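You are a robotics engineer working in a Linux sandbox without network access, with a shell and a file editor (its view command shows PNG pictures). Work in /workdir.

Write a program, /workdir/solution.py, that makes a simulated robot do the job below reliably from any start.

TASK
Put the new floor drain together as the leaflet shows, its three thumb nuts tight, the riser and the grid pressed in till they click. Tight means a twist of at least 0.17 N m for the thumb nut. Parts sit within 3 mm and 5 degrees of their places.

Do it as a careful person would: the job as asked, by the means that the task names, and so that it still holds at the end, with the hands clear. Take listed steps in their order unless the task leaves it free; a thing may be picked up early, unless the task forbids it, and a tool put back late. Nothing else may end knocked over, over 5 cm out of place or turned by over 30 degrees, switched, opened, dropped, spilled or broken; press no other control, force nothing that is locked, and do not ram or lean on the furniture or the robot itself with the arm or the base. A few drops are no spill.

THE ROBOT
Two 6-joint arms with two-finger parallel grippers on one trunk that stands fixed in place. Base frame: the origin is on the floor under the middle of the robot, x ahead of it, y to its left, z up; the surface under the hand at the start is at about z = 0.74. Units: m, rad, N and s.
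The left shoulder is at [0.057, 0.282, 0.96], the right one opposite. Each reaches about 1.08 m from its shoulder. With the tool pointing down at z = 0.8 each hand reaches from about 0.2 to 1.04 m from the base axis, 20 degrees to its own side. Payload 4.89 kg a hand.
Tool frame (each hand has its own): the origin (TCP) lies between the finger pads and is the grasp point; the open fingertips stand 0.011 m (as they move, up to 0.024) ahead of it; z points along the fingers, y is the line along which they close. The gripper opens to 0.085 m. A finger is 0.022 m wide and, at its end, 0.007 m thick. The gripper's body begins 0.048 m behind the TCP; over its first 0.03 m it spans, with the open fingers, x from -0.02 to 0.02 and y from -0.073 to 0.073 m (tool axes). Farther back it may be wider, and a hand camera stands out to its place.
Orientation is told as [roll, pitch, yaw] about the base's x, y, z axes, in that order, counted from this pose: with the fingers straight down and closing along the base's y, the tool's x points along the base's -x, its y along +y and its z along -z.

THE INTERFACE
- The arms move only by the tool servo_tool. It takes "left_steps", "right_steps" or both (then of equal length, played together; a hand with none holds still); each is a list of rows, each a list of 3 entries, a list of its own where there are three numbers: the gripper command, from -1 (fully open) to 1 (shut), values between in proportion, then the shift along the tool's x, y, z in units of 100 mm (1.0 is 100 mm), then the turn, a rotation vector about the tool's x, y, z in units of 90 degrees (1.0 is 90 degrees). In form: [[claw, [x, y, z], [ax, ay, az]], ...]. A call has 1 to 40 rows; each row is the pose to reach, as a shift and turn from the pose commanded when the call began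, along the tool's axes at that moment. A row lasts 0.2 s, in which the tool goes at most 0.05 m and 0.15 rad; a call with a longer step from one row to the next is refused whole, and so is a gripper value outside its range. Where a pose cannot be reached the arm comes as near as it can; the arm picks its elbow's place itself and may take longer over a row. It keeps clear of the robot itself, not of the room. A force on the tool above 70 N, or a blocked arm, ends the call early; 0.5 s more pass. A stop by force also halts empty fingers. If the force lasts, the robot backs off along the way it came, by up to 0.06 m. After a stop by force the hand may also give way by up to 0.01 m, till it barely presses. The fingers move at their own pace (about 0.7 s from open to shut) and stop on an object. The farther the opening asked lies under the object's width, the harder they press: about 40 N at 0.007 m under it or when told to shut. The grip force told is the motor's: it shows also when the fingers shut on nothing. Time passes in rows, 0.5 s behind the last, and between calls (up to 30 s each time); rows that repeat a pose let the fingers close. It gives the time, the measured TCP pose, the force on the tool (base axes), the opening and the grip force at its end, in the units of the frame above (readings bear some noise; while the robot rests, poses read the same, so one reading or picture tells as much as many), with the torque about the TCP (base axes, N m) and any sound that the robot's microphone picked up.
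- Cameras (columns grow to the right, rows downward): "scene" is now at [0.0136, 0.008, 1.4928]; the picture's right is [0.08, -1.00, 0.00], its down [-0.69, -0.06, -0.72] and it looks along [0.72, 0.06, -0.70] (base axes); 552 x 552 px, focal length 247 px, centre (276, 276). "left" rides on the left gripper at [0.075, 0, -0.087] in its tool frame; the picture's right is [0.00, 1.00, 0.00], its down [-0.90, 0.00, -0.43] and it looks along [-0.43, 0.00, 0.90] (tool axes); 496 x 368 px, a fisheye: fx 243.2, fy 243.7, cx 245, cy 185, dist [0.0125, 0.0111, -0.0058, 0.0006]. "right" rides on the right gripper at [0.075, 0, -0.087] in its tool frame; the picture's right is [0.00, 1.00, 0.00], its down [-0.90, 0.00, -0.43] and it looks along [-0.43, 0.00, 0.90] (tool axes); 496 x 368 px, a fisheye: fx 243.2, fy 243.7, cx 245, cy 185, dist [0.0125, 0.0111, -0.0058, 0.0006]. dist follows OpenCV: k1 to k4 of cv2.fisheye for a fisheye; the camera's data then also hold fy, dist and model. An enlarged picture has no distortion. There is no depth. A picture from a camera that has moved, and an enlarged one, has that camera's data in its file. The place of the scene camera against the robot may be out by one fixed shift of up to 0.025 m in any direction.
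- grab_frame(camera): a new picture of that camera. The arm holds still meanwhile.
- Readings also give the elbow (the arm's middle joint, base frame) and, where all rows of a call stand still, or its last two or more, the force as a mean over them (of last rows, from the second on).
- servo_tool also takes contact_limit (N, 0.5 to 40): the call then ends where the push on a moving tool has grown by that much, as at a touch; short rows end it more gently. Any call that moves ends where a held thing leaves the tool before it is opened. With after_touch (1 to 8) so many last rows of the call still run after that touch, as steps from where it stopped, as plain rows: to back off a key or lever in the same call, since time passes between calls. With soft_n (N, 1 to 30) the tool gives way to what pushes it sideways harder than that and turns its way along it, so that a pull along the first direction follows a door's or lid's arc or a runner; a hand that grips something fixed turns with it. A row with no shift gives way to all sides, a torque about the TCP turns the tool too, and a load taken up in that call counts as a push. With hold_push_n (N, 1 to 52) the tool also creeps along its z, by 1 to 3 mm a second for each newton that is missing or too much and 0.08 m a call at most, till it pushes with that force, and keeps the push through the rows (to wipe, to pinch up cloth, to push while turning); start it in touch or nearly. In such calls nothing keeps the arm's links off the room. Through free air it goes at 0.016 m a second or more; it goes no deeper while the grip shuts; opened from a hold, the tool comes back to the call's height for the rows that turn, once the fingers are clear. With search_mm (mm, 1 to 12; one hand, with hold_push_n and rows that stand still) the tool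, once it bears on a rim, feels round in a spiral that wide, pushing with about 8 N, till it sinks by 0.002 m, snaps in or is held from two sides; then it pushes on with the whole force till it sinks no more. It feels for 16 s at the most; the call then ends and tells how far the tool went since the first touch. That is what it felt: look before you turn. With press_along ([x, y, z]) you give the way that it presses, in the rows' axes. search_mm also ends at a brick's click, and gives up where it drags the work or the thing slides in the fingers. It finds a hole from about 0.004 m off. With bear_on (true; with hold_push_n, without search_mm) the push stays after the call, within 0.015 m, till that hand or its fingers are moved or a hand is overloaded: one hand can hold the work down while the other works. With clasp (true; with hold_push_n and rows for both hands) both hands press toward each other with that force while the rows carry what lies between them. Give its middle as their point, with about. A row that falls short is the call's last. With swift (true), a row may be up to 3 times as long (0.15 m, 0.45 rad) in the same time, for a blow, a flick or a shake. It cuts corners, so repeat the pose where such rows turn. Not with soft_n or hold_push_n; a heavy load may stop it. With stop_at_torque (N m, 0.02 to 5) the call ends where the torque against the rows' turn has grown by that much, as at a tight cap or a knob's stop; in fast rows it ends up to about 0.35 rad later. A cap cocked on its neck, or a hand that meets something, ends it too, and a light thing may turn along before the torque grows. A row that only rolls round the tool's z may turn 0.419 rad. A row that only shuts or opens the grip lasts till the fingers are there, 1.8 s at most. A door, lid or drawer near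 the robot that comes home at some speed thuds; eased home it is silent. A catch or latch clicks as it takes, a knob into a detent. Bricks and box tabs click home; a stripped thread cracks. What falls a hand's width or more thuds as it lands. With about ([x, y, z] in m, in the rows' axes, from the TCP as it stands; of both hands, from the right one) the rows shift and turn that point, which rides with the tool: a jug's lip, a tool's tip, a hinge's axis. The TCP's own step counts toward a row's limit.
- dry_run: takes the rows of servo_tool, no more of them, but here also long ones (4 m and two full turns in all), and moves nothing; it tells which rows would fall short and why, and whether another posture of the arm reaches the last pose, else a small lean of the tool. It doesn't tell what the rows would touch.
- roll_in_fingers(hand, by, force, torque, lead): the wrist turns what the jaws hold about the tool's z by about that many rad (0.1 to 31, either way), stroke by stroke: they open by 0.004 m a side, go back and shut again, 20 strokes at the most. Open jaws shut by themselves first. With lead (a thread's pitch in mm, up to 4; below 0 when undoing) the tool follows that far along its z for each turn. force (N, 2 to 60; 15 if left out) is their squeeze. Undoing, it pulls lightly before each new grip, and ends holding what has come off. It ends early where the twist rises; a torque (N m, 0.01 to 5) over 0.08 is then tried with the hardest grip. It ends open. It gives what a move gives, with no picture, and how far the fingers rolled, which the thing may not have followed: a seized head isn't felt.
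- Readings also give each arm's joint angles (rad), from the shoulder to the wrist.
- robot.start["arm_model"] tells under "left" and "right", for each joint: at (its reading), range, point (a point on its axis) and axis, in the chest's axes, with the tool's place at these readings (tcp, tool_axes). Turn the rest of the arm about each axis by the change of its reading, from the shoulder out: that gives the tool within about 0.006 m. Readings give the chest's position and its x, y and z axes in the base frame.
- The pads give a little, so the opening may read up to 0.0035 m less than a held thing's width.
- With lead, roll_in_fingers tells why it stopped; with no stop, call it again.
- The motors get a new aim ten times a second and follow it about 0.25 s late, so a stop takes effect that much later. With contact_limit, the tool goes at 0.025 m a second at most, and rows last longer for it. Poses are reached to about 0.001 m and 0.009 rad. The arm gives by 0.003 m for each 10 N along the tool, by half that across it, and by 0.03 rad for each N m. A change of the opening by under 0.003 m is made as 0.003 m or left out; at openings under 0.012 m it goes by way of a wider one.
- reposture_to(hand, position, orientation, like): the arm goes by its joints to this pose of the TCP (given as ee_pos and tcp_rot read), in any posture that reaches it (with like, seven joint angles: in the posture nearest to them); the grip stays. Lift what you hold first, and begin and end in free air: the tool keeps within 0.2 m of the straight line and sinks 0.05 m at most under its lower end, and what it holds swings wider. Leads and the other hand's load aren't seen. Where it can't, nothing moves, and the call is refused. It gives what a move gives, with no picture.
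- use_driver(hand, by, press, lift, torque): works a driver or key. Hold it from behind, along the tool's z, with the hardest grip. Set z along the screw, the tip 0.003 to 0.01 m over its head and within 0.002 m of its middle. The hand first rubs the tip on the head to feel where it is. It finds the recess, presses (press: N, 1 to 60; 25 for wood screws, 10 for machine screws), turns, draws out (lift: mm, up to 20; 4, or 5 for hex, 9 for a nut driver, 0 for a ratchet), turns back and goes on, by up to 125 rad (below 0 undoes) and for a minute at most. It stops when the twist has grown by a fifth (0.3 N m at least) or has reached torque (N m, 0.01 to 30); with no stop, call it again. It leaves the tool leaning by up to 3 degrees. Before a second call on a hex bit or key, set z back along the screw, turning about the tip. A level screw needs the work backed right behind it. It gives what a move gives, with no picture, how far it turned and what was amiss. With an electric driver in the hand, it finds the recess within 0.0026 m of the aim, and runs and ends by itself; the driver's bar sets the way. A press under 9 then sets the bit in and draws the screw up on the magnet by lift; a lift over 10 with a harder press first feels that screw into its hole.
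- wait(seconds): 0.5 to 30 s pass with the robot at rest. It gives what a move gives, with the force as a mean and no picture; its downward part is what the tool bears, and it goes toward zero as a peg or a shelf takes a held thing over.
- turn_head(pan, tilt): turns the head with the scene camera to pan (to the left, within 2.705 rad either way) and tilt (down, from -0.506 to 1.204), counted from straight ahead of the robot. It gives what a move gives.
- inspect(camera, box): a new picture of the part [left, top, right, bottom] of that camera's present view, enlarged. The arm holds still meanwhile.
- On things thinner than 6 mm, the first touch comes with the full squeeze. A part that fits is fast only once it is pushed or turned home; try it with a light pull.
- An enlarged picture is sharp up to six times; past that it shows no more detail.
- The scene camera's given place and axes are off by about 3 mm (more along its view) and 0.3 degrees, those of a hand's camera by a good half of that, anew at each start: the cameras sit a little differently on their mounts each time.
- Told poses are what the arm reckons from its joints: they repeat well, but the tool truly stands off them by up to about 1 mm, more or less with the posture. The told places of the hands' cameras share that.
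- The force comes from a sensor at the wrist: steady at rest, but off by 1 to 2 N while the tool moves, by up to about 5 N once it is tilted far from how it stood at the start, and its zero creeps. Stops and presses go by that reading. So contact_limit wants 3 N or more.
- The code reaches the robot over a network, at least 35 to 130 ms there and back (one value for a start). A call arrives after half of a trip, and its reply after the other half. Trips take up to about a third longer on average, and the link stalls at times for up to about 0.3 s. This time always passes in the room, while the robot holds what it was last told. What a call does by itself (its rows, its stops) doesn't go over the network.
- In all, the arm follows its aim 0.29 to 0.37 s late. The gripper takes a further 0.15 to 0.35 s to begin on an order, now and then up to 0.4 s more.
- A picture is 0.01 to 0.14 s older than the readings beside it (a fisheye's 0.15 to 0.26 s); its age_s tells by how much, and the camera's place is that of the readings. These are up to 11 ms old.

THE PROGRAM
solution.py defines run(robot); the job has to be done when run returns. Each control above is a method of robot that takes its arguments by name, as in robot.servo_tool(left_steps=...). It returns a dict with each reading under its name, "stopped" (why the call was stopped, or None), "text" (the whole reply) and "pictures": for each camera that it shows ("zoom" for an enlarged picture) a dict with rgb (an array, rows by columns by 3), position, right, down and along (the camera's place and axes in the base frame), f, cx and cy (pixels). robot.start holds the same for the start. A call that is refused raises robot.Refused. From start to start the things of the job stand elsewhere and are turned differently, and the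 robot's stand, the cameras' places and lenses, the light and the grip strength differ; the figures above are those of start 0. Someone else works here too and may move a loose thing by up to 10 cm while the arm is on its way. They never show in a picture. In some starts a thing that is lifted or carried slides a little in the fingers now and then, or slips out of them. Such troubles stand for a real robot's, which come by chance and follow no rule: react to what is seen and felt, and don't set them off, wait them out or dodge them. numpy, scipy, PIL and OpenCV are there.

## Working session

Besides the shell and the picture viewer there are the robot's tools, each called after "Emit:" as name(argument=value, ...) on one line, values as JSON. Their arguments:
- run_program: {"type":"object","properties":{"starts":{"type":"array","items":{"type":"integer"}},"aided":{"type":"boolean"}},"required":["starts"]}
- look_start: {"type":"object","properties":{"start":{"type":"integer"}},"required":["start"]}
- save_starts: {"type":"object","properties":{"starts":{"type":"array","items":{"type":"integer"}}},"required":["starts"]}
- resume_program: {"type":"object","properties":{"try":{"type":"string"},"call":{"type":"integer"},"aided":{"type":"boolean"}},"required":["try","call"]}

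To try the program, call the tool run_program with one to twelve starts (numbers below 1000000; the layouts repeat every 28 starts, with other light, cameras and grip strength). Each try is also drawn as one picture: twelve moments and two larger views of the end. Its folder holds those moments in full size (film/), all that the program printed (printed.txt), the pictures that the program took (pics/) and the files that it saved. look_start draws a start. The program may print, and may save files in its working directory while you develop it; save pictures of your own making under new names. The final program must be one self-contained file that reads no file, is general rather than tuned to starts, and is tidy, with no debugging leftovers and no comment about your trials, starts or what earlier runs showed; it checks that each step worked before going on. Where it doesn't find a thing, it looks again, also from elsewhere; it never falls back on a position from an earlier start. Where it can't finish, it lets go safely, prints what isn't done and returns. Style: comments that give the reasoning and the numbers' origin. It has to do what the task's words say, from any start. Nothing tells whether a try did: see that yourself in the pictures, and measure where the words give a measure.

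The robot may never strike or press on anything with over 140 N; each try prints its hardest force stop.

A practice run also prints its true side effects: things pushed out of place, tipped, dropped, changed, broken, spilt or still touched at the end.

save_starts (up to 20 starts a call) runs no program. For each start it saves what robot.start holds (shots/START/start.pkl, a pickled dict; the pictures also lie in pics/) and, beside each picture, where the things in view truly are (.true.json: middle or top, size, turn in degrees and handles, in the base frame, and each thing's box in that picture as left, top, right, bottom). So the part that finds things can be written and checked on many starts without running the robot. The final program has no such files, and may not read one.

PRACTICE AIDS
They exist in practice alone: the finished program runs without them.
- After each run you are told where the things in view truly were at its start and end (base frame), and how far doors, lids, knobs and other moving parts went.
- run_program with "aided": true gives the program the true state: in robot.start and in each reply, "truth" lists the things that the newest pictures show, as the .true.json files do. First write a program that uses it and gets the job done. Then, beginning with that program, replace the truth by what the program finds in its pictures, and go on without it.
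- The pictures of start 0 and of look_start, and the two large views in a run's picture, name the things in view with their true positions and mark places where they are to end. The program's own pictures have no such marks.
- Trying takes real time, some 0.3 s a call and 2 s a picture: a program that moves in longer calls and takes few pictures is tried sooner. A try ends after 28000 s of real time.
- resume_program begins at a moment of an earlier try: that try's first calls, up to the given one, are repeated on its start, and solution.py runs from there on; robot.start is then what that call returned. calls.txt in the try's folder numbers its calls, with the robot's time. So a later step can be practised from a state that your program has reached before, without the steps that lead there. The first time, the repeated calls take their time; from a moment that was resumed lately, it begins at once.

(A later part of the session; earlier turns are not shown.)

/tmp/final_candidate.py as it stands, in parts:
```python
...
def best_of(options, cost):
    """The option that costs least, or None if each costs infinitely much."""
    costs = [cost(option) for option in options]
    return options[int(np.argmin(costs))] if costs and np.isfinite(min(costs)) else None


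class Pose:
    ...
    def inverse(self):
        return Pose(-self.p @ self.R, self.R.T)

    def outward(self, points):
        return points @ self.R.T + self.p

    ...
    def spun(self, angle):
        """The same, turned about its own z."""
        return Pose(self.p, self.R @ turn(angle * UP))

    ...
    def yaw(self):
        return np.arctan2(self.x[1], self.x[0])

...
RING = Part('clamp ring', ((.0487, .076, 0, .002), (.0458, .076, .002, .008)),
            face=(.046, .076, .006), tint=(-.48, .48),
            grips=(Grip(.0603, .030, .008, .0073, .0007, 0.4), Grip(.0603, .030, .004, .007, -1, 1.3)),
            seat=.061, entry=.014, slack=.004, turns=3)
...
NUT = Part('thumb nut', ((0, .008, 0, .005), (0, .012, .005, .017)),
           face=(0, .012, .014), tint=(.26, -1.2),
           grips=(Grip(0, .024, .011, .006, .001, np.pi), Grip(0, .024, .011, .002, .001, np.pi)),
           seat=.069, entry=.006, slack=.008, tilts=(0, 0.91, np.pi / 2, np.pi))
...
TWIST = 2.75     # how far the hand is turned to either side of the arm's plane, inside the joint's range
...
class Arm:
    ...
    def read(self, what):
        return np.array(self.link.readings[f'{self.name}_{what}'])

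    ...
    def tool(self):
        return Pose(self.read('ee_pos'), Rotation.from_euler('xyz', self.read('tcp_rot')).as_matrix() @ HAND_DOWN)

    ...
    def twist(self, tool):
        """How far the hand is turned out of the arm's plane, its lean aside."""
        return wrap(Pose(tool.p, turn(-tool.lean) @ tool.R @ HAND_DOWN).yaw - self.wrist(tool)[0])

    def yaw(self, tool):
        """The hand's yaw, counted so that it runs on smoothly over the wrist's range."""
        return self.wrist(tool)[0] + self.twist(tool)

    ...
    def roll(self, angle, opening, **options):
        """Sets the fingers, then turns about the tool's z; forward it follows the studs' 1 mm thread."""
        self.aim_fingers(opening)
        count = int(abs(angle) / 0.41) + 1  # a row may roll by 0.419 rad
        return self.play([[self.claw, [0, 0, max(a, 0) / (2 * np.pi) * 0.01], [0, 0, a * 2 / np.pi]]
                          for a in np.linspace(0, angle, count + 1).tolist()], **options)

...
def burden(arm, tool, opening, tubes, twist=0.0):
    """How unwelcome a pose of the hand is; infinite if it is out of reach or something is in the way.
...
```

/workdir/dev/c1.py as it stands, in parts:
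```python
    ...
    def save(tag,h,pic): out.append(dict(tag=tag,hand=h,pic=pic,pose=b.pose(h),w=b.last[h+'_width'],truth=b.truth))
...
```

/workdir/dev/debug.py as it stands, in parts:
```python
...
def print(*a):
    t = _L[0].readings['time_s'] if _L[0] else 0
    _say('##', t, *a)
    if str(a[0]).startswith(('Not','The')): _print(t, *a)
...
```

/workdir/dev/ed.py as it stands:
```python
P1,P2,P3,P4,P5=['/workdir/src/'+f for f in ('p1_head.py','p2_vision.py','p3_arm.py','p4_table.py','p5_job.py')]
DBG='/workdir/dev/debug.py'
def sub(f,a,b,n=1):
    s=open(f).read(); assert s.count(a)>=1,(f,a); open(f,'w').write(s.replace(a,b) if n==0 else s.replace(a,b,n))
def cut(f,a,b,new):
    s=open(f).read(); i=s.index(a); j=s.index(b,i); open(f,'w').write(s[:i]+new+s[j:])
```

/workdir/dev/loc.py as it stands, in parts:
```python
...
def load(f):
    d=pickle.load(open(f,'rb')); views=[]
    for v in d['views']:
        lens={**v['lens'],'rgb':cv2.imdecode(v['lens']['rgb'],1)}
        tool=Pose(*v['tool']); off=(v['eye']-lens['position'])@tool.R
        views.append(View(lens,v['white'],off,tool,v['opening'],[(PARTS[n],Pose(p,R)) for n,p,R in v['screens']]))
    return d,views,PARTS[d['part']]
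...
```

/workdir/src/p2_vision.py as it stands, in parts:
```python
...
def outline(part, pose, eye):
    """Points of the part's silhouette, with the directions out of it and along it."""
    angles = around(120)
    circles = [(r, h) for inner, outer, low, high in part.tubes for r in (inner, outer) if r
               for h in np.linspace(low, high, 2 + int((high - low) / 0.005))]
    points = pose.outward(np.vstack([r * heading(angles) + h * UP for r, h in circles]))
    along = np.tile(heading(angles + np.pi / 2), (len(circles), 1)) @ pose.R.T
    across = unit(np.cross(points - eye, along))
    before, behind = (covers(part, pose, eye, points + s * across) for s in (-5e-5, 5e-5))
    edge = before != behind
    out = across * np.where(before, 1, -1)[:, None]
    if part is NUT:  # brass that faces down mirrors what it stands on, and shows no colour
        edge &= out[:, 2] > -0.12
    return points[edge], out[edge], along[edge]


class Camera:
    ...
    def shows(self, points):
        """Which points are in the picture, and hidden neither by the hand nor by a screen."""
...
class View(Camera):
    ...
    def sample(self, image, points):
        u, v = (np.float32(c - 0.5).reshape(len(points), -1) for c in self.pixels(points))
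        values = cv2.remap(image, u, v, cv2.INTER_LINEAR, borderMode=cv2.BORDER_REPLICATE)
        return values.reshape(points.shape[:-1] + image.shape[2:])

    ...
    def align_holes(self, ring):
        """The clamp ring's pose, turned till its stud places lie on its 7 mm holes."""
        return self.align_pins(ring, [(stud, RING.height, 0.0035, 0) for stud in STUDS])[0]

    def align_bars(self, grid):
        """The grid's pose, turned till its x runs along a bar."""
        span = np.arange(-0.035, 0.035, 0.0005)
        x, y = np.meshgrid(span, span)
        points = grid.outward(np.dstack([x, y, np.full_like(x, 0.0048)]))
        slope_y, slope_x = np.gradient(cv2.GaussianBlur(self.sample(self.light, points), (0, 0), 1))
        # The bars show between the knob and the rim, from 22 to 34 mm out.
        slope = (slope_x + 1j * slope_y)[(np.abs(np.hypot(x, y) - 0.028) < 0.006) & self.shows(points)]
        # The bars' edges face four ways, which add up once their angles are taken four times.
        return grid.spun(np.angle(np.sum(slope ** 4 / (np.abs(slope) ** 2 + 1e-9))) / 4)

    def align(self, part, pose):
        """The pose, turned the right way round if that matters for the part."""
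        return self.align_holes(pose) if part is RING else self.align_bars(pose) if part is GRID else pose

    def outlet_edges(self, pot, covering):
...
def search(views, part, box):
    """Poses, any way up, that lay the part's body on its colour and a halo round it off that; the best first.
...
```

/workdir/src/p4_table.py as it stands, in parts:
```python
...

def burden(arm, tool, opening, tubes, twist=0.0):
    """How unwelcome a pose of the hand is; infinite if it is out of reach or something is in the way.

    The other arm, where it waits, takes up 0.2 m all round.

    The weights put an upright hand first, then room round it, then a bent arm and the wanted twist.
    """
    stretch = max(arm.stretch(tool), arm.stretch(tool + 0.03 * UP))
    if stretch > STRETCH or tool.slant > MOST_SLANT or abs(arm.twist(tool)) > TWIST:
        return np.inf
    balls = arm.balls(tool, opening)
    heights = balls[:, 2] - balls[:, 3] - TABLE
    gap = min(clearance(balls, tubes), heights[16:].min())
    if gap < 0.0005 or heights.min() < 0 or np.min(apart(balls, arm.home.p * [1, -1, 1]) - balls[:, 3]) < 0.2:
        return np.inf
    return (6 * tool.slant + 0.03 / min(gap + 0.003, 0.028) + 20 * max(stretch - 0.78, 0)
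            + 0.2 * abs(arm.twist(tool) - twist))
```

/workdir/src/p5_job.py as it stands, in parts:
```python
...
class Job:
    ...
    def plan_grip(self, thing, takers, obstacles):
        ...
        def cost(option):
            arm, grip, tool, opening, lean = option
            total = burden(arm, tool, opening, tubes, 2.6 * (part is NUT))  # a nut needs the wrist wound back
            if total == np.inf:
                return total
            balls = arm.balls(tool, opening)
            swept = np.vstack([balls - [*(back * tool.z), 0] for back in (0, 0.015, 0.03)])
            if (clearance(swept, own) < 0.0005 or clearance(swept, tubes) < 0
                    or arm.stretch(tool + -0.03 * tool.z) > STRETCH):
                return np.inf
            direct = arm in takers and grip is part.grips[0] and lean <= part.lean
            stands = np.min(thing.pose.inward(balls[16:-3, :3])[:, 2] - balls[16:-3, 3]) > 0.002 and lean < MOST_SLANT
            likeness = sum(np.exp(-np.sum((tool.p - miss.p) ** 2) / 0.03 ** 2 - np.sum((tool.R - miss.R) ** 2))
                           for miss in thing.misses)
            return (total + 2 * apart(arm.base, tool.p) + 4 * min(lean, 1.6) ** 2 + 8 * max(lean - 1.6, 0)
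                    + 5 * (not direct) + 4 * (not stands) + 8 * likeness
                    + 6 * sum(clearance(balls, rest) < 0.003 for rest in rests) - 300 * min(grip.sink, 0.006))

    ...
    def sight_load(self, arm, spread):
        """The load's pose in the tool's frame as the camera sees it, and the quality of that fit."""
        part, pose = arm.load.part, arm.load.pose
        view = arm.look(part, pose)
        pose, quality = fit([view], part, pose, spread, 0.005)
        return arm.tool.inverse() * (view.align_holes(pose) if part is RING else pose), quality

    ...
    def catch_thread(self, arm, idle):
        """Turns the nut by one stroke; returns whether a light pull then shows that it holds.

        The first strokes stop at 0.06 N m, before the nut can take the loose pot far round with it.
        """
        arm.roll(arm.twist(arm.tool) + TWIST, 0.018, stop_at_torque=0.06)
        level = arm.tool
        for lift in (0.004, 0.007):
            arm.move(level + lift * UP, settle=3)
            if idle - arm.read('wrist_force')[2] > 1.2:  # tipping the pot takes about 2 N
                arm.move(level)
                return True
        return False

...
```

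```bash
cd /workdir && python - <<'EOF'
import glob,re,numpy as np
for f in sorted(glob.glob('/workdir/runs/*/log.txt')):
    run=f.split('/')[3]; txt=open(f).read()
    L=txt.split('\n')
    for i,l in enumerate(L):
        m=re.search(r'the (thumb nut|trap cup) slipped out',l)
        if m and 'REHEARSED' not in ' '.join(L[max(i-6,0):i]):
            mv=[re.search(r'p=(\[.*?\]) r=(\[.*?\])',x) for x in L[:i] if re.match(r'\d+ t=',x)][-2:]
            p0,p,r=np.array(eval(mv[0][1])),np.array(eval(mv[1][1])),eval(mv[1][2])
            nxt=[re.search(r'discern \d+ '+m[1]+r' q=(\S+) mid=(\[.*?\]) tilt=(\S+)',x) for x in L[i:]]
            nxt=[n for n in nxt if n and float(n[1])>0.45][:1]
            y=np.array([-np.sin(r[2]),np.cos(r[2])]); x=np.array([np.cos(r[2]),np.sin(r[2])])
            s=f"{run} {m[1]} z {p0[2]:.3f}->{p[2]:.3f} lateral {np.linalg.norm((p-p0)[:2]):.3f} yaw {r[2]}"
            if nxt:
                d=np.array(eval(nxt[0][2]))[:2]-p[:2]; s+=f" along y {d@y:.3f} along x {d@x:.3f} tilt {nxt[0][3]}"
            else: s+=f" lost from {p[:2]} y={y.round(2)}"
            print(s)
EOF
```

```text
021_start1 thumb nut z 0.769->0.874 lateral 0.000 yaw -1.58 lost from [ 0.7597 -0.0605] y=[ 1.   -0.01]
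025_start10 thumb nut z 0.768->0.874 lateral 0.001 yaw 0.52 along y 0.047 along x -0.002 tilt 180.0
025_start10 thumb nut z 0.789->0.789 lateral 0.010 yaw 2.36 along y 0.004 along x 0.010 tilt 0.0
025_start7 thumb nut z 0.838->0.925 lateral 0.000 yaw 2.62 along y 0.001 along x 0.000 tilt 0.0
026_start34 trap cup z 0.858->0.815 lateral 0.000 yaw -0.07 along y -0.001 along x -0.001 tilt 0.0
026_start36 thumb nut z 0.789->0.788 lateral 0.101 yaw 2.24 along y 0.023 along x 0.014 tilt 90.0
029_start57 thumb nut z 0.850->0.837 lateral 0.001 yaw 2.22 along y -0.074 along x -0.030 tilt 180.0
029_start60 thumb nut z 0.768->0.874 lateral 0.001 yaw 0.0 along y 0.061 along x 0.018 tilt 0.0
029_start64 thumb nut z 0.789->0.789 lateral 0.051 yaw 2.89 along y -0.009 along x 0.002 tilt 57.3
038_start45 thumb nut z 0.788->0.909 lateral 0.001 yaw 2.13 along y -0.001 along x -0.000 tilt 0.0
041_start143 thumb nut z 0.789->0.875 lateral 0.001 yaw 1.94 along y -0.364 along x 0.059 tilt 91.7
042_start156 trap cup z 0.831->0.950 lateral 0.001 yaw -0.17 lost from [0.7469 0.1585] y=[0.17 0.99]
042_start157 thumb nut z 0.788->0.790 lateral 0.052 yaw 1.96 along y -0.030 along x -0.024 tilt 0.0
042_start171 thumb nut z 0.797->0.797 lateral 0.163 yaw 2.98 along y -0.091 along x -0.004 tilt 0.0
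048_start177 thumb nut z 0.797->0.796 lateral 0.009 yaw 1.87 along y 0.046 along x -0.002 tilt 180.0
048_start184 thumb nut z 0.768->0.793 lateral 0.001 yaw 0.78 along y -0.010 along x 0.003 tilt 52.1
048_start200 thumb nut z 0.768->0.794 lateral 0.000 yaw 2.88 along y -0.048 along x -0.000 tilt 180.0
048_start201 thumb nut z 0.789->0.789 lateral 0.132 yaw -0.26 along y -0.015 along x -0.012 tilt 90.0
```

```bash
cd /workdir && python - <<'EOF'
from PIL import Image
fs=['runs/048_start201/pics/447_zoom.png','runs/041_start150/pics/427_zoom.png','runs/048_start201/fit_392.jpg']
im=Image.new('RGB',(1500,500))
for i,f in enumerate(fs):
    p=Image.open(f).convert('RGB'); p.thumbnail((500,500)); im.paste(p,(i*500,0))
im.save('/tmp/m.png')
EOF
```

```text
(no output)
```

View /tmp/m.png

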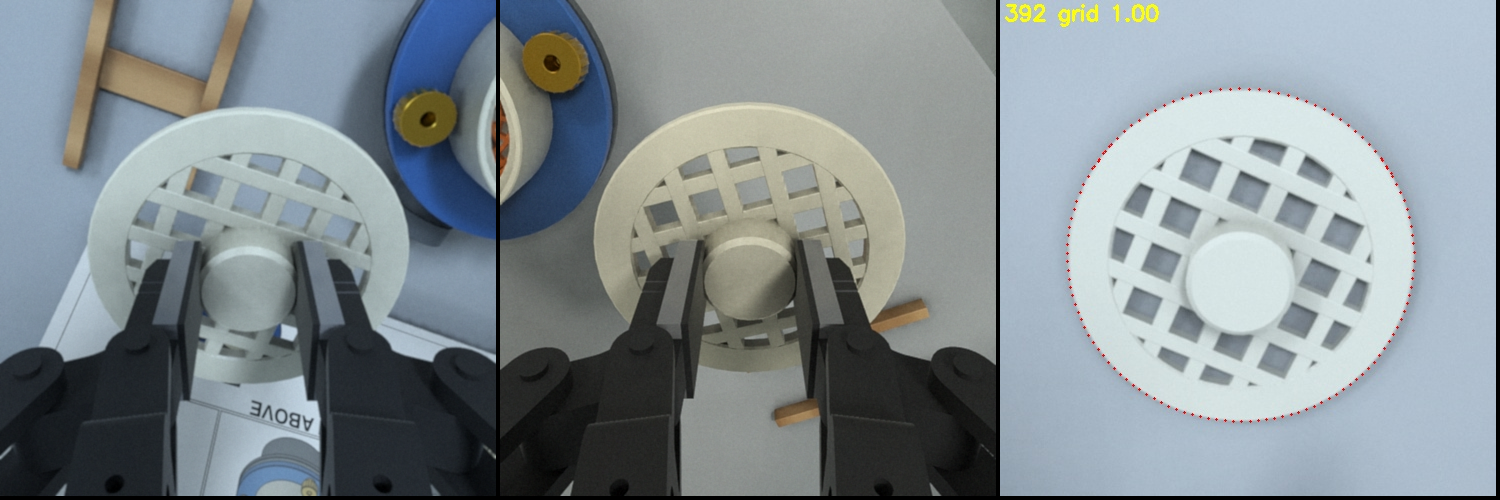

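```bash
cd /workdir && python - <<'EOF'
exec(open('/workdir/dev/ed.py').read())
cut(P2,"    def align_bars(self, grid):","    def align(self, part, pose):",'''    def align_bars(self, grid):
        """The grid's pose, turned till its x runs along a bar."""
        def straightness(angle):
            """Summed along the bars, their edges add up, while those of rim, fingers and shadows smear out."""
            points = grid.spun(angle).outward(np.dstack([x, y, np.full_like(x, 0.0048)]))
            light, shown = cv2.GaussianBlur(self.sample(self.light, points), (0, 0), 1), zone & self.shows(points)
            return sum(np.sum(np.sum(np.tanh(np.gradient(light, axis=across) / 0.03) * shown, 1 - across) ** 2)
                       for across in (0, 1))

        x, y = np.meshgrid(*[np.arange(-0.035, 0.035, 0.0005)] * 2)
        zone = np.abs(np.hypot(x, y) - 0.027) < 0.007  # the bars show between the knob and the rim
        rough = max(np.radians(np.arange(-45, 45, 2)), key=straightness)
        return grid.spun(max(rough + np.radians(np.arange(-2, 2, 0.25)), key=straightness))

''')
EOF
python dev/bars.py
```

```text
041_start148 467_zoom.png q 0.90 in hand 0.2 from table -3.4
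041_start150 427_zoom.png q 0.88 in hand 0.5 from table 3.3
048_start201 447_zoom.png q 0.53 in hand -0.5 from table -5.0
56 [0.4 1.2] [1.3 5. ]
```

```bash
cd /workdir && python - <<'EOF'
exec(open('/workdir/dev/ed.py').read())
sub(P5,"return arm.tool.inverse() * (view.align_holes(pose) if part is RING else pose), quality","return arm.tool.inverse() * view.align(part, pose), quality")
sub(P4,"def burden(arm, tool, opening, tubes, twist=0.0):","def burden(arm, tool, opening, tubes):")
sub(P4,"""    The other arm, where it waits, takes up 0.2 m all round.

    The weights put an upright hand first, then room round it, then a bent arm and the wanted twist.
""","""    The other arm, where it waits, takes up 0.2 m all round. The weights put an upright hand first,
    then room round it, then a bent arm, and last a closing line along the table's length: a nut
    that slips rolls off along that line, and the table is only half as deep as it is long.
""")
sub(P4,"0.2 * abs(arm.twist(tool) - twist))","0.2 * abs(arm.yaw(tool)))")
sub(P5,"total = burden(arm, tool, opening, tubes, 2.6 * (part is NUT))  # a nut needs the wrist wound back","total = burden(arm, tool, opening, tubes)")
sub(P5,"""        if part is NUT:
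            return best_of(tools, lambda tool: abs(arm.twist(tool) - 2.6))
""","")
sub(P5,"""        \"\"\"Turns the nut by one stroke; returns whether a light pull then shows that it holds.
""","""        \"\"\"Turns the nut back, then on by a whole stroke; returns whether a light pull shows that it holds.
""")
sub(P5,"""        arm.roll(arm.twist(arm.tool) + TWIST, 0.018, stop_at_torque=0.06)
""","""        arm.roll(arm.twist(arm.tool) - TWIST, 0.018)
        arm.roll(2 * TWIST, 0.018, stop_at_torque=0.06)
""")
EOF
grep -n "burden(" src/*.py; grep -n "size" shots/0/pics/000_scene.true.json | head -3; python - <<'EOF'
import json
for s in (0,1,2,3):
    d=json.load(open(f'/workdir/shots/{s}/pics/000_scene.true.json'))
    print(d.keys(), [ (t['name'],t['size']) for t in d['things'] if 'table' in t['name'] or 'bench' in t['name']])
EOF
grep -n "catch_thread" runs/048_start184/log.txt | head -6 | cut -c1-220
```

```text
src/p4_table.py:67:def burden(arm, tool, opening, tubes):
src/p5_job.py:335:            total = burden(arm, tool, opening, tubes)
src/p5_job.py:445:                           lambda tool: burden(arm, tool, arm.grip.width + 0.01, tubes))
src/p5_job.py:524:        return best_of(tools, lambda tool: burden(arm, tool, arm.grip.width + 0.009, tubes))
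src/p5_job.py:722:            return burden(helper, option, 0.02, tubes) + 0.05 / min(gap, 0.05) if gap > 0.005 else np.inf
1:{"time_s": 0.0, "things": [{"name": "drain pot", "centre": [0.772, 0.075, 0.777], "size": [0.152, 0.174, 0.075], "yaw": -168.0, "tilt": 0, "foot_top_z": [0.74, 0.815], "box": [254, 257, 296, 287]}, {"name": "trap cup", "centre": [0.828, 0.248, 0.762], "size": [0.056, 0.056, 0.044], "yaw": 159.0, "tilt": 0, "foot_top_z": [0.74, 0.784], "box": [231, 257, 244, 272]}, {"name": "flange seal", "centre": [0.84, -0.139, 0.754], "size": [0.119, 0.119, 0.005], "yaw": -82.0, "tilt": 0, "foot_top_z": [0.752, 0.757], "box": [310, 260, 337, 277]}, {"name": "clamp ring", "centre": [0.698, 0.415, 0.756], "size": [0.152, 0.15, 0.008], "yaw": -105.0, "tilt": 0, "foot_top_z": [0.752, 0.76], "box": [173, 271, 211, 298]}, {"name": "hair sieve", "centre": [0.935, 0.151, 0.754], "size": [0.083, 0.083, 0.029], "yaw": 8.0, "tilt": 0, "foot_top_z": [0.74, 0.769], "box": [253, 247, 270, 260]}, {"name": "thumb nut", "centre": [0.957, 0.347, 0.748], "size": [0.024, 0.024, 0.017], "yaw": 156.0, "tilt": 0, "foot_top_z": [0.74, 0.757]}, {"name": "thumb nut", "centre": [0.742, 0.253, 0.748], "size": [0.024, 0.024, 0.017], "yaw": 103.0, "tilt": 0, "foot_top_z": [0.74, 0.757]}, {"name": "thumb nut", "centre": [0.603, 0.079, 0.748], "size": [0.024, 0.024, 0.017], "yaw": 147.0, "tilt": 0, "foot_top_z": [0.74, 0.757], "box": [266, 305, 273, 311]}, {"name": "drain riser", "centre": [0.684, -0.116, 0.782], "size": [0.1, 0.1, 0.084], "yaw": 87.0, "tilt": 0, "foot_top_z": [0.74, 0.824], "box": [308, 274, 335, 300]}, {"name": "drain grid", "centre": [0.696, -0.251, 0.748], "size": [0.093, 0.093, 0.017], "yaw": 94.0, "tilt": 0, "foot_top_z": [0.74, 0.757], "box": [341, 288, 365, 306]}, {"name":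 "seal rest", "centre": [0.84, -0.139, 0.746], "size": [0.08, 0.13, 0.012], "yaw": -82.0, "tilt": 0, "foot_top_z": [0.74, 0.752], "box": [312, 260, 335, 281]}, {"name": "ring rest", "centre": [0.698, 0.415, 0.746], "size": [0.08, 0.15, 0.012], "yaw": -105.0, "tilt": 0, "foot_top_z": [0.74, 0.752], "box": [174, 275, 210, 302]}]}
dict_keys(['time_s', 'things']) []
dict_keys(['time_s', 'things']) []
dict_keys(['time_s', 'things']) []
dict_keys(['time_s', 'things']) []
193:124 t=222.2 l roll<catch_thread<lower p=[0.7889, 0.0953, 0.842] r=[0.0, 0.0, -2.99] F=[-0.7, 0.7, 0.1] Mz=-0.02 w=0.0232 g=20.4 {'stop_at_torque': 0.06}  
194:125 t=223.8 l catch_thread<lower<bring p=[0.7888, 0.0955, 0.8452] r=[-0.0, 0.0, -2.99] F=[-0.5, -0.3, -3.9] Mz=-0.02 w=0.0232 g=20.6   
195:126 t=224.7 l catch_thread<lower<bring p=[0.7889, 0.0958, 0.8429] r=[0.01, 0.0, -3.0] F=[0.6, -0.5, -1.2] Mz=0.03 w=0.0232 g=21.0   
229:147 t=265.9 l roll<catch_thread<lower p=[0.6928, 0.0405, 0.8418] r=[-0.0, 0.0, -3.1] F=[0.1, 0.3, -0.4] Mz=0.02 w=0.0232 g=21.0 {'stop_at_torque': 0.06}  
230:148 t=267.4 l catch_thread<lower<bring p=[0.6927, 0.0406, 0.845] r=[0.0, -0.0, -3.11] F=[0.6, -0.1, -2.4] Mz=0.0 w=0.0232 g=21.4   
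231:149 t=268.4 l catch_thread<lower<bring p=[0.6926, 0.0406, 0.8429] r=[0.0, 0.0, -3.11] F=[-1.3, 0.1, 0.6] Mz=0.01 w=0.0232 g=21.2   
```

```bash
cd /workdir && ls && cat build.sh && wc -l src/*.py && cat sm
```

```text
build.sh
dev
lg
pics
runs
shots
show.py
sm
solution.py
src
src_bak1
src_bak2
src_bak3
src_bak4
src_bak5
src_old
start0
#!/bin/bash
# build.sh [dev [state.json ...]]   env CFG = python dict
cd /workdir; cat src/p[1-9]*.py > solution.py
if [ "$1" = dev ]; then shift
  if [ -n "$1" ]; then python - "$@" >> solution.py <<'P'
import sys
print("_STATE = '''[" + ','.join(open(f).read() for f in sys.argv[1:]) + "]'''")
P
  else echo "_STATE = None" >> solution.py; fi
  echo "_CFG = dict(${CFG})" >> solution.py
  cat dev/debug.py >> solution.py
fi
python -c "import ast;ast.parse(open('solution.py').read())" && wc -l solution.py
  206 src/p1_head.py
  464 src/p2_vision.py
  209 src/p3_arm.py
   83 src/p4_table.py
  865 src/p5_job.py
 1827 total
#!/bin/bash
# sm run : the ## lines, short
grep -h "^##\|plan \|Traceback\|Error" /workdir/runs/$1*/log.txt | grep -v "${X:->>\|offsets\|slipped out}" | sed -e 's/^## //; s/  */ /g; s/\[ /[/g; s/thumb //; s/trap //; s/clamp //; s/Looking afresh/LA/; s/ yaw [-0-9.]*//; s/ cpu=.*//; s/REHEARSED //; s/discern /d/; s/mid=//; s/, /,/g; s/plan \([lr]\)[a-z]* \([0-9]\) slant \(...\). lean \(...\). twist.*/plan \1\2 \3\/\4/; s/^\([0-9]*\)\.[0-9] /\1 /; s/\(0\.[0-9][0-9][0-9]\)[0-9]/\1/g; s/Not done.*/Not done/' | cut -c1-${W:-110} | awk '{ if ($0 ~ /^ plan/ || $2 ~ /gap|slide|pull|torque/) printf " %s", $0; else printf "\n%s", $0 } END {print ""}'
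```

```bash
cd /workdir && cat src/p1_head.py src/p3_arm.py
```

```text
"""Puts the floor drain together in the leaflet's order.

Trap cup, seal, clamp ring, three thumb nuts, riser, sieve and grid go onto the loose pot one by one.
Every part is a body of revolution, so a few tubes describe it; fitting their outline to the pictures
of the hand cameras gives its pose to within a millimetre. Each part is measured on the table, again
in the fingers together with the drain, is lowered by touch, and is then checked on its seat.
Whatever goes wrong raises a Mishap: the hands let go, look afresh, and take the step up again.

Units are m, rad, N and s. Poses are in the robot's base frame unless said otherwise.
"""
from collections import namedtuple
from contextlib import suppress
from dataclasses import dataclass, field, replace
from functools import partial
from itertools import cycle, groupby, product
from operator import itemgetter

import cv2
import numpy as np
from scipy.ndimage import gaussian_filter1d, grey_closing
from scipy.spatial.transform import Rotation

UP = np.array([0.0, 0.0, 1.0])
TABLE = 0.74  # the height of the work surface, as given with the task


# ---------------------------------------------------------------- Geometry

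def turn(vector):
    """The rotation matrix of a rotation vector."""
    return Rotation.from_rotvec(vector).as_matrix()


def heading(angle):
    """Level unit vectors at these angles from the x axis."""
    return np.stack([np.cos(angle), np.sin(angle), np.zeros_like(angle, float)], -1)


def around(count):
    """So many angles, evenly round the circle."""
    return np.arange(count) * 2 * np.pi / count


def unit(vectors):
    return vectors / np.linalg.norm(vectors, axis=-1, keepdims=True)


def apart(a, b):
    """The distance between places, seen from above."""
    return np.linalg.norm(a[..., :2] - b[..., :2], axis=-1)


def wrap(angle, period=2 * np.pi):
    return (angle + period / 2) % period - period / 2


def best_of(options, cost):
    """The option that costs least, or None if each costs infinitely much."""
    costs = [cost(option) for option in options]
    return options[int(np.argmin(costs))] if costs and np.isfinite(min(costs)) else None


class Pose:
    """A place p with axes R (as columns)."""

    def __init__(self, p, R=np.eye(3)):
        self.p, self.R = np.array(p, float), R
        self.x, self.y, self.z = R.T

    def __mul__(self, other):
        return Pose(self.outward(other.p), self.R @ other.R)

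    def __add__(self, shift):
        return Pose(self.p + shift, self.R)

    def inverse(self):
        return Pose(-self.p @ self.R, self.R.T)

    def outward(self, points):
        return points @ self.R.T + self.p

    def inward(self, points):
        return (points - self.p) @ self.R

    def spun(self, angle):
        """The same, turned about its own z."""
        return Pose(self.p, self.R @ turn(angle * UP))

    @property
    def yaw(self):
        return np.arctan2(self.x[1], self.x[0])

    @property
    def tilt(self):
        """The angle between z and straight up: 0 for a part that stands upright."""
        return np.arccos(np.clip(self.z[2], -1, 1))

    @property
    def slant(self):
        """The angle between z and straight down: 0 for a hand whose fingers point down."""
        return np.pi - self.tilt

    @property
    def lean(self):
        """The level rotation vector that takes straight down to z."""
        axis = np.cross(-UP, self.z)
        return axis * self.slant / max(np.linalg.norm(axis), 1e-9)


# ---------------------------------------------------------------- The parts

# A way to hold a part: the pads close on a wall or body of this width, at this radius from the axis
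# and this height; the fingertips sink so far past that, but not below the floor; the hand may lean
# about its closing line by so much. Canted by a right angle, it comes from the side and takes the faces.
Grip = namedtuple('Grip', 'radius width height sink floor lean cant', defaults=[0])


@dataclass(frozen=True)
class Part:
    """A body of revolution. Its pose is that of the middle of its foot, z being up when it is fitted."""
    name: str
    tubes: tuple          # its shape: (inner radius, outer radius, low, high) each
    face: tuple = None    # what it shows from above: inner radius, outer radius, height
    tint: tuple = None    # log(red / green) and log(blue / green), the table counting as white
    shade: float = None   # for grey parts, log brightness against the table's
    grips: tuple = ()     # the first is the one it is fitted with
    seat: float = 0.0     # the height of its foot above the table when fitted
    entry: float = 0.0    # how far above that it can first meet the drain
    slack: float = 0.0    # how far above that it may come to rest and still be in place
    lean: float = 0.0     # the hand's lean that the drain has room for
    turns: int = 36       # in how many ways round it fits
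    tilts: tuple = (0,)   # those in which it lies still on a level surface

    @property
    def radius(self):
        return max(tube[1] for tube in self.tubes)

    @property
    def height(self):
        return max(tube[3] for tube in self.tubes)

    def middle(self, pose):
        return pose.p + self.height / 2 * pose.z

    def rims(self, pose):
        """Points on the outer edges of its tubes."""
        return pose.outward(np.vstack([outer * heading(around(48)) + height * UP
                                       for _, outer, low, high in self.tubes for height in (low, high)]))


# Sizes and colours are measured on the parts themselves, in enlarged pictures and with the fingers.
POT = Part('pot', ((0, .050, 0, .004), (.046, .050, 0, .059), (.046, .076, .050, .056)),
           face=(.066, .076, .056), tint=(-.04, .03), shade=-0.6,
           grips=(Grip(.061, .030, .056, .006, .050, 0.4),))
# The pot's mouth leaves the fingers little room, so the cup is held by its top 11 mm.
CUP = Part('trap cup', ((0, .0272, 0, .002), (.0255, .028, .002, .044)),
           face=(0, .028, .025), tint=(-.55, -.03),
           grips=(Grip(0, .056, .040, .007, .002, 1.1), Grip(0, .056, .024, .008, .002, 2.2),
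                  Grip(0, .056, .004, .007, .002, np.pi), Grip(.023, .044, .022, .007, -1, 0.6, np.pi / 2)),
           seat=.004, entry=.055, slack=.002, tilts=(0, np.pi / 2))
SEAL = Part('seal', ((.0524, .0595, 0, .0018), (.0505, .0595, .0018, .005)),
            face=(.0505, .0595, .003), tint=(0, 0), shade=-1.2,
            grips=(Grip(.0547, .0095, .005, .0042, .0007, 0.2), Grip(.0547, .0095, .0025, .006, -1, 1.3)),
            seat=.056, entry=.019, slack=.005)
RING = Part('clamp ring', ((.0487, .076, 0, .002), (.0458, .076, .002, .008)),
            face=(.046, .076, .006), tint=(-.48, .48),
            grips=(Grip(.0603, .030, .008, .0073, .0007, 0.4), Grip(.0603, .030, .004, .007, -1, 1.3)),
            seat=.061, entry=.014, slack=.004, turns=3)
# A nut comes to rest on the stud's top, 6 mm above its seat, till it is turned. Fallen, it may lie on
# the edges of collar and body, at 0.91 rad; the shallow grip is for one that lies close on the ring.
NUT = Part('thumb nut', ((0, .008, 0, .005), (0, .012, .005, .017)),
           face=(0, .012, .014), tint=(.26, -1.2),
           grips=(Grip(0, .024, .011, .006, .001, np.pi), Grip(0, .024, .011, .002, .001, np.pi)),
           seat=.069, entry=.006, slack=.008, tilts=(0, 0.91, np.pi / 2, np.pi))
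RISER = Part('riser', ((0, .0175, 0, .042), (0, .0445, .042, .049), (.043, .0445, .049, .052),
                      (.043, .0502, .052, .079), (.047, .0502, .079, .084)),
             face=(.02, .050, .07), tint=(.04, -.1),
             grips=(Grip(.0465, .0085, .080, .016, .058, 0.9), Grip(0, .035, .018, .008, .001, np.pi)),
             seat=.018, entry=.055, slack=.008)
SIEVE = Part('sieve', ((0, .040, 0, .0012), (.0395, .0413, .0012, .014), (0, .007, 0, .029)),
             face=(0, .0415, .010), tint=(.64, -.82),
             grips=(Grip(0, .014, .022, .012, .010, 1.1), Grip(.036, .014, .007, .005, -1, 0.5, 1.75)),
             seat=.067, entry=.036, slack=.004, lean=.28)
# The leaflet has the grid's bars square to the outlet.
GRID = Part('grid', ((0, .044, 0, .0025), (0, .0468, .0025, .0048), (0, .014, 0, .017)),
            face=(.036, .0465, .004), tint=(.04, -.1),
            grips=(Grip(0, .028, .013, .007, .006, 1.0), Grip(.042, .0048, .0024, .005, -1, 0.3, 2.04)),
            seat=.097, entry=.006, slack=.006, lean=.21, turns=4, tilts=(0, np.pi))
ORDER = (CUP, SEAL, RING, NUT, NUT, NUT, RISER, SIEVE, GRID)

# The pot's x points along its outlet; its three studs stand 60, 180 and 300 degrees from there.
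STUDS = np.radians([60, 180, 300])
STUD_CIRCLE = 0.064
STUD = Part('stud', ((0, .003, .056, .075),))
OUTLET = Part('outlet', ((0, .023, .050, .098),))
OUTLET_PLACE = Pose([0, 0, .025], turn(np.array([0, np.pi / 2, 0])))
# On the riser, which has its colour, the grid is told by its holes and measured by its light and shade.
HOLES = Part('holes', ((.018, .035, 0, .0048),), tint=GRID.tint)
GRID_ON_RISER = replace(GRID, shade=0.35)
REST = Part('rest', ((0, .085, 0, .012),))  # seal and ring lie ready on a wooden stand each
ROD = Part('leaflet', ((0, .02, -.22, .22),))  # as an obstacle, the leaflet is a row of these


def fingertip(opening):
    """How far the fingertips stand ahead of the TCP: they swing on 57 mm links, from 11 mm when open."""
    return min(0.024, 0.011 + np.sqrt(0.05714 ** 2 - (opening / 2 - 0.004925) ** 2) - 0.043045)


# ---------------------------------------------------------------- The arms

class Mishap(Exception):
    """A step went wrong; it is begun again after a fresh look."""


@dataclass(eq=False)
class Thing:
    """A part that isn't fitted yet."""
    part: Part
    pose: Pose
    sure: bool = True  # False once it may have fallen or toppled, till it is measured again
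    misses: list = field(default_factory=list)    # the poses of the tool in which taking it has failed
    vantages: list = field(default_factory=list)  # those from which it has been lined up with the drain


HAND_DOWN = np.diag([-1.0, 1.0, -1.0])
OPEN = 0.085
STRETCH = 0.808  # shoulder to wrist, 9 mm short of the straight arm in arm_model
TWIST = 2.75     # how far the hand is turned to either side of the arm's plane, inside the joint's range


def hand_axes(yaw, lean=np.zeros(3)):
    """Fingers down, turned by yaw about the vertical, then leant by a level rotation vector."""
    return turn(lean) @ turn(yaw * UP) @ HAND_DOWN


class Link:
    """Calls the robot's controls, keeps the latest readings and counts the clicks that were heard."""

    def __init__(self, robot):
        self.robot, self.readings, self.clicks = robot, dict(robot.start), 0

    def __call__(self, control, **arguments):
        try:
            reply = getattr(self.robot, control)(**arguments)
        except self.robot.Refused as refusal:
            raise Mishap(f'{control} was refused: {refusal}') from None
        self.readings.update(reply)
        self.clicks += any(word in str(reply.get('heard')) for word in ('snap', 'click'))
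        return reply


class Arm:
    """One arm with its gripper and camera. The link lengths in here are those of arm_model."""

    def __init__(self, link, name, side):
        self.link, self.name, self.side = link, name, side
        self.base = np.array([0.06, 0.42 * side, 0.96])  # on the first joint's axis, at the second's height
        self.home = Pose([0.55, 0.42 * side, 1.0], hand_axes(0))  # where it waits, out of the other's way
        self.claw = -1.0
        self.load = self.grip = self.hold = None  # the thing in the fingers, how it's held, its pose in the tool
        self.lens = link.readings['pictures'][name]
        axes = np.transpose([self.lens[axis] for axis in ('right', 'down', 'along')])
        self.mount = self.tool.inverse() * Pose(self.lens['position'], axes)
        self.offset = np.zeros(3)  # how far the camera sits off its told place, in the tool's axes
        self.white = None

    def read(self, what):
        return np.array(self.link.readings[f'{self.name}_{what}'])

    @property
    def tool(self):
        return Pose(self.read('ee_pos'), Rotation.from_euler('xyz', self.read('tcp_rot')).as_matrix() @ HAND_DOWN)

    @property
    def opening(self):
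        return float(self.read('width'))

    def wrist(self, tool):
        """The azimuth of the arm's plane and the middle of the first wrist joint."""
        way = tool.p - 0.2422 * tool.z - self.base
        azimuth = np.arctan2(way[1], way[0]) + self.side * np.arcsin(min(0.134 / np.hypot(*way[:2]), 1))
        return azimuth, self.base + way - 0.0998 * unit(np.cross(tool.z, heading(azimuth + np.pi / 2)))

    def stretch(self, tool):
        azimuth, joint = self.wrist(tool)
        return np.hypot((joint - self.base) @ heading(azimuth), joint[2] - self.base[2])

    def within_reach(self, tool):
        """The pose, drawn toward the robot till the arm reaches it."""
        while self.stretch(tool) > STRETCH and apart(tool.p, self.base) > 0.5:
            tool += -0.003 * heading(self.wrist(tool)[0])
        return tool

    def twist(self, tool):
        """How far the hand is turned out of the arm's plane, its lean aside."""
        return wrap(Pose(tool.p, turn(-tool.lean) @ tool.R @ HAND_DOWN).yaw - self.wrist(tool)[0])

    def yaw(self, tool):
        """The hand's yaw, counted so that it runs on smoothly over the wrist's range."""
        return self.wrist(tool)[0] + self.twist(tool)

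    def upright(self, place, twist=0.0):
        """The tool's pose at the place with the fingers down and the wrist at this twist."""
        return Pose(place, hand_axes(self.wrist(Pose(place, HAND_DOWN))[0] + twist))

    def between(self, start, goal, shares):
        """Poses on the straight way to the goal; the hand turns the way round that the wrist allows."""
        first, last = (np.array([*tool.p, self.yaw(tool), *tool.lean]) for tool in (start, goal))
        return [Pose(step[:3], hand_axes(step[3], step[4:])) for step in first + np.outer(shares, last - first)]

    def balls(self, tool, opening):
        """Balls (x, y, z, radius) that fill hand, camera and wrist at their given sizes; first 16 for the fingers."""
        tip, half = fingertip(opening), opening / 2
        fingers = [(x * (0.011 - r), y * (half + r), tip - back, r) for x in (1, -1) for y in (1, -1)
                   for back, r in ((0.0035, 0.0035), (0.012, 0.0045), (0.024, 0.0075))]
        fingers += [(0, y * (half + r), tip - back, r) for y in (1, -1)
                    for back, r in ((0.0035, 0.0035), (0.034, 0.009))]
        hand = np.array([*fingers,
                         *[(0, y * (half + 0.014), tip - 0.05, 0.018) for y in (1, -1)],
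                         *[(0, y * (0.032 + half / 2), -0.064, 0.022) for y in (1, -1)],
                         (0.075, 0, -0.087, 0.026), (0.05, 0, -0.11, 0.022),
                         (0, 0, -0.085, 0.041), (0, 0, -0.14, 0.044), (0, 0, -0.19, 0.052), (0, 0, -0.25, 0.057)])
        hand[:, :3] = tool.outward(hand[:, :3])
        azimuth, joint = self.wrist(tool)
        outer = self.side * heading(azimuth + np.pi / 2)
        return np.vstack([hand, *([*(joint + shift * outer), 0.057] for shift in (0, 0.065, 0.13))])

    def undersides(self, tool):
        """Level discs (x, y, z, radius) beneath hand and load."""
        discs = self.balls(tool, self.grip.width if self.load else 0.04)
        discs[:, 2] -= discs[:, 3]
        if self.load:
            x, y, _, radius, bottom = bounds(self.load.part, tool * self.hold)
            discs = np.vstack([discs, [x, y, bottom, radius]])
        return discs

    def row(self, step=Pose((0, 0, 0))):
        """A row of servo_tool, whose units are 100 mm and 90 degrees."""
        return [self.claw, (step.p * 10).tolist(), (Rotation.from_matrix(step.R).as_rotvec() * 2 / np.pi).tolist()]

    def play(self, rows, **options):
        """Runs rows of servo_tool, and checks that the load is still there."""
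        reply = self.link('servo_tool', **{f'{self.name}_steps': rows}, **options)
        if self.load:
            thing = self.load
            thing.pose = self.tool * self.hold
            if self.opening < self.grip.width - 0.005:  # the pads give by 3.5 mm at most
                thing.sure, self.load = False, None
                raise Mishap(f'the {thing.part.name} slipped out of the fingers')
        return reply

    def aim_fingers(self, opening):
        """Sets the opening that the fingers take with the next move."""
        self.claw = float(np.clip(1 - 2 * opening / OPEN, -1, 1))

    def set_fingers(self, opening):
        self.aim_fingers(opening)
        self.play([self.row()])

    def release(self):
        """Lets the load go, by no more than the fingers have room for inside the drain."""
        thing, self.load = self.load, None
        self.set_fingers(self.grip.width + (0.005 if thing.part is CUP else 0.009))

    def move(self, goal, touch=None, settle=0, pace=0.045):
        """Goes straight to the goal, then rests for so many rows; with touch (N) it goes slowly and stops there.

        The rows keep just under servo_tool's limits of 0.05 m and 0.15 rad.
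        """
        for _ in range(4):
            here = self.tool
            angle = abs(self.yaw(goal) - self.yaw(here)) + np.linalg.norm(goal.lean - here.lean)
            count = int(max(np.linalg.norm(goal.p - here.p) / pace, angle / 0.14)) + 1
            # 21 rows stay under half a turn, past which a rotation vector would wrap round.
            rows = [self.row(here.inverse() * pose)
                    for pose in self.between(here, goal, np.arange(1, min(count, 21) + 1) / count)]
            stopped = self.play(rows + rows[-1:] * settle, **({'contact_limit': touch} if touch else {}))['stopped']
            if stopped and not touch:
                raise Mishap(f'the {self.name} hand was stopped: {stopped}')
            # Just after a push, the pose that rows count from lies up to 1 cm off the measured one.
            if stopped or (count <= 21 and (touch or np.linalg.norm(self.tool.p - goal.p) < 0.006)):
                return
        raise Mishap(f'the {self.name} hand falls short of its goal')

    def roll(self, angle, opening, **options):
        """Sets the fingers, then turns about the tool's z; forward it follows the studs' 1 mm thread."""
        self.aim_fingers(opening)
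        count = int(abs(angle) / 0.41) + 1  # a row may roll by 0.419 rad
        return self.play([[self.claw, [0, 0, max(a, 0) / (2 * np.pi) * 0.01], [0, 0, a * 2 / np.pi]]
                          for a in np.linspace(0, angle, count + 1).tolist()], **options)

    def push_down(self, force, **options):
        """Presses straight down with this force for a second."""
        self.play([self.row()] * 5, hold_push_n=force, press_along=(-UP @ self.tool.R).tolist(), **options)

    def camera(self, tool, screens=()):
        """What the camera would have in view from this pose of the tool."""
        held = [(self.load.part, tool * self.hold)] if self.load else []
        return Camera(self.lens, tool * self.mount + tool.R @ self.offset, tool, self.opening, [*screens, *held])

    def look(self, part=None, pose=None, screens=(), margin=0.014):
        """A picture: the whole view, or enlarged round a part at a pose."""
        if part is None:
            picture = self.link('grab_frame', camera=self.name)['pictures'][self.name]
        else:
            rim = (part.radius + margin) * heading(around(24))
            u, v = self.camera(self.tool).pixels(pose.outward(np.vstack([rim, rim + part.height * UP])))
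            rows, columns = self.lens['rgb'].shape[:2]
            box = [int(np.clip(u.min(), 0, columns - 40)), int(np.clip(v.min(), 0, rows - 40)),
                   int(np.clip(u.max(), 40, columns)), int(np.clip(v.max(), 40, rows))]
            picture = self.link('inspect', camera=self.name, box=box)['pictures']['zoom']
        if self.white is None:  # the first picture is taken high over the table, which fills its middle
            self.white = np.median(picture['rgb'][60:200, 120:380], (0, 1))
        held = [(self.load.part, self.load.pose)] if self.load and part is not self.load.part else []
        return View(picture, self.white, self.offset, self.tool, self.opening, [*screens, *held])
```

```bash
cd /workdir && cat src/p4_table.py
```

```text
# ---------------------------------------------------------------- Room for the hands

def bounds(part, pose):
    """The upright cylinder round a part: x, y, top, radius, bottom."""
    rims, middle = part.rims(pose), part.middle(pose)
    return (*middle[:2], rims[:, 2].max(), apart(rims, middle).max(), rims[:, 2].min())


def posts_of(placed):
    """Parts with their poses as posts that stand on the table: x, y, top, radius."""
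    return np.reshape([bounds(part, pose)[:4] for part, pose in placed], (-1, 4))


def tubes_of(placed):
    """Parts with their poses as tubes: place, axis, inner and outer radius, low, high."""
    return np.reshape([(*pose.p, *pose.z, *tube) for part, pose in placed for tube in part.tubes], (-1, 10))


def distances(points, tubes):
    """How far each point is from the nearest tube; less than zero inside one."""
    way = points[..., None, :] - tubes[:, :3]
    along = np.sum(way * tubes[:, 3:6], -1)
    out = np.sqrt(np.maximum(np.sum(way ** 2, -1) - along ** 2, 0))
    inner, outer, low, high = tubes[:, 6:].T
    beyond = np.stack([np.maximum(inner - out, out - outer), np.maximum(low - along, along - high)])
    return np.min(np.hypot(*np.maximum(beyond, 0)) + np.minimum(beyond.max(0), 0), -1, initial=1.0)


def gaps(points, tubes):
    """The same, with the table counted in."""
    return np.minimum(distances(points, tubes), points[..., 2] - TABLE)


def clearance(balls, tubes):
    """The least gap between balls and tubes."""
    return np.min(distances(balls[:, :3], tubes) - balls[:, 3])


def headroom(discs, posts, margin=0.012):
    """How far each set of level discs has to rise to pass over the posts."""
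    near = apart(discs[..., None, :], posts) < discs[..., 3:] + posts[:, 3] + margin
    return np.max((posts[:, 2] + margin - discs[..., 2:3]) * near, axis=(-1, -2), initial=0)


LEANS = (0, 0.12, 0.2, 0.28, 0.4, 0.5, 0.6, 0.7, 0.8, 0.9, 1.0, 1.1, 1.3, 1.6, 1.9, 2.05, 2.2, 2.5, 2.8, 3.1)
MOST_SLANT = 1.12  # slanted farther, the wrist comes down to the table


def ways_to_hold(part, pose, grip, leans=LEANS):
    """Poses of the tool for a grip, each with its lean against the part's axis."""
    leans = sorted({sign * lean for lean in leans if lean <= grip.lean for sign in (1, -1)})
    tip = fingertip(grip.width)
    for angle, hand, lean in product(around(24), (1, -1) if grip.radius else (1,), leans):
        axes = turn(grip.cant * heading(angle + np.pi / 2)) @ hand_axes(angle + hand * np.pi / 2, lean * heading(angle))
        end = grip.radius * heading(angle) + grip.height * UP + grip.sink * axes[:, 2]
        if abs(lean) < np.pi / 2:  # leaning, a corner of the 22 mm wide finger comes lowest
            end[2] = max(end[2], grip.floor + 0.011 * abs(np.sin(lean)))
        tool = pose * Pose(end - tip * axes[:, 2], axes)
        if tool.slant < MOST_SLANT:
            corner = tool.p[2] + tip * tool.z[2] - 0.011 * abs(tool.x[2]) - (grip.width / 2 + 0.015) * abs(tool.y[2])
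            if corner > TABLE - (0.005 if part is NUT else 0.01):  # raised by more, the pads would miss the part
                yield tool + max(TABLE + 0.0007 - corner, 0) * UP, max(abs(lean), grip.cant)


def burden(arm, tool, opening, tubes):
    """How unwelcome a pose of the hand is; infinite if it is out of reach or something is in the way.

    The other arm, where it waits, takes up 0.2 m all round. The weights put an upright hand first,
    then room round it, then a bent arm, and last a closing line along the table's length: a nut
    that slips rolls off along that line, and the table is only half as deep as it is long.
    """
    stretch = max(arm.stretch(tool), arm.stretch(tool + 0.03 * UP))
    if stretch > STRETCH or tool.slant > MOST_SLANT or abs(arm.twist(tool)) > TWIST:
        return np.inf
    balls = arm.balls(tool, opening)
    heights = balls[:, 2] - balls[:, 3] - TABLE
    gap = min(clearance(balls, tubes), heights[16:].min())
    if gap < 0.0005 or heights.min() < 0 or np.min(apart(balls, arm.home.p * [1, -1, 1]) - balls[:, 3]) < 0.2:
        return np.inf
    return (6 * tool.slant + 0.03 / min(gap + 0.003, 0.028) + 20 * max(stretch - 0.78, 0)
            + 0.2 * abs(arm.yaw(tool)))
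```

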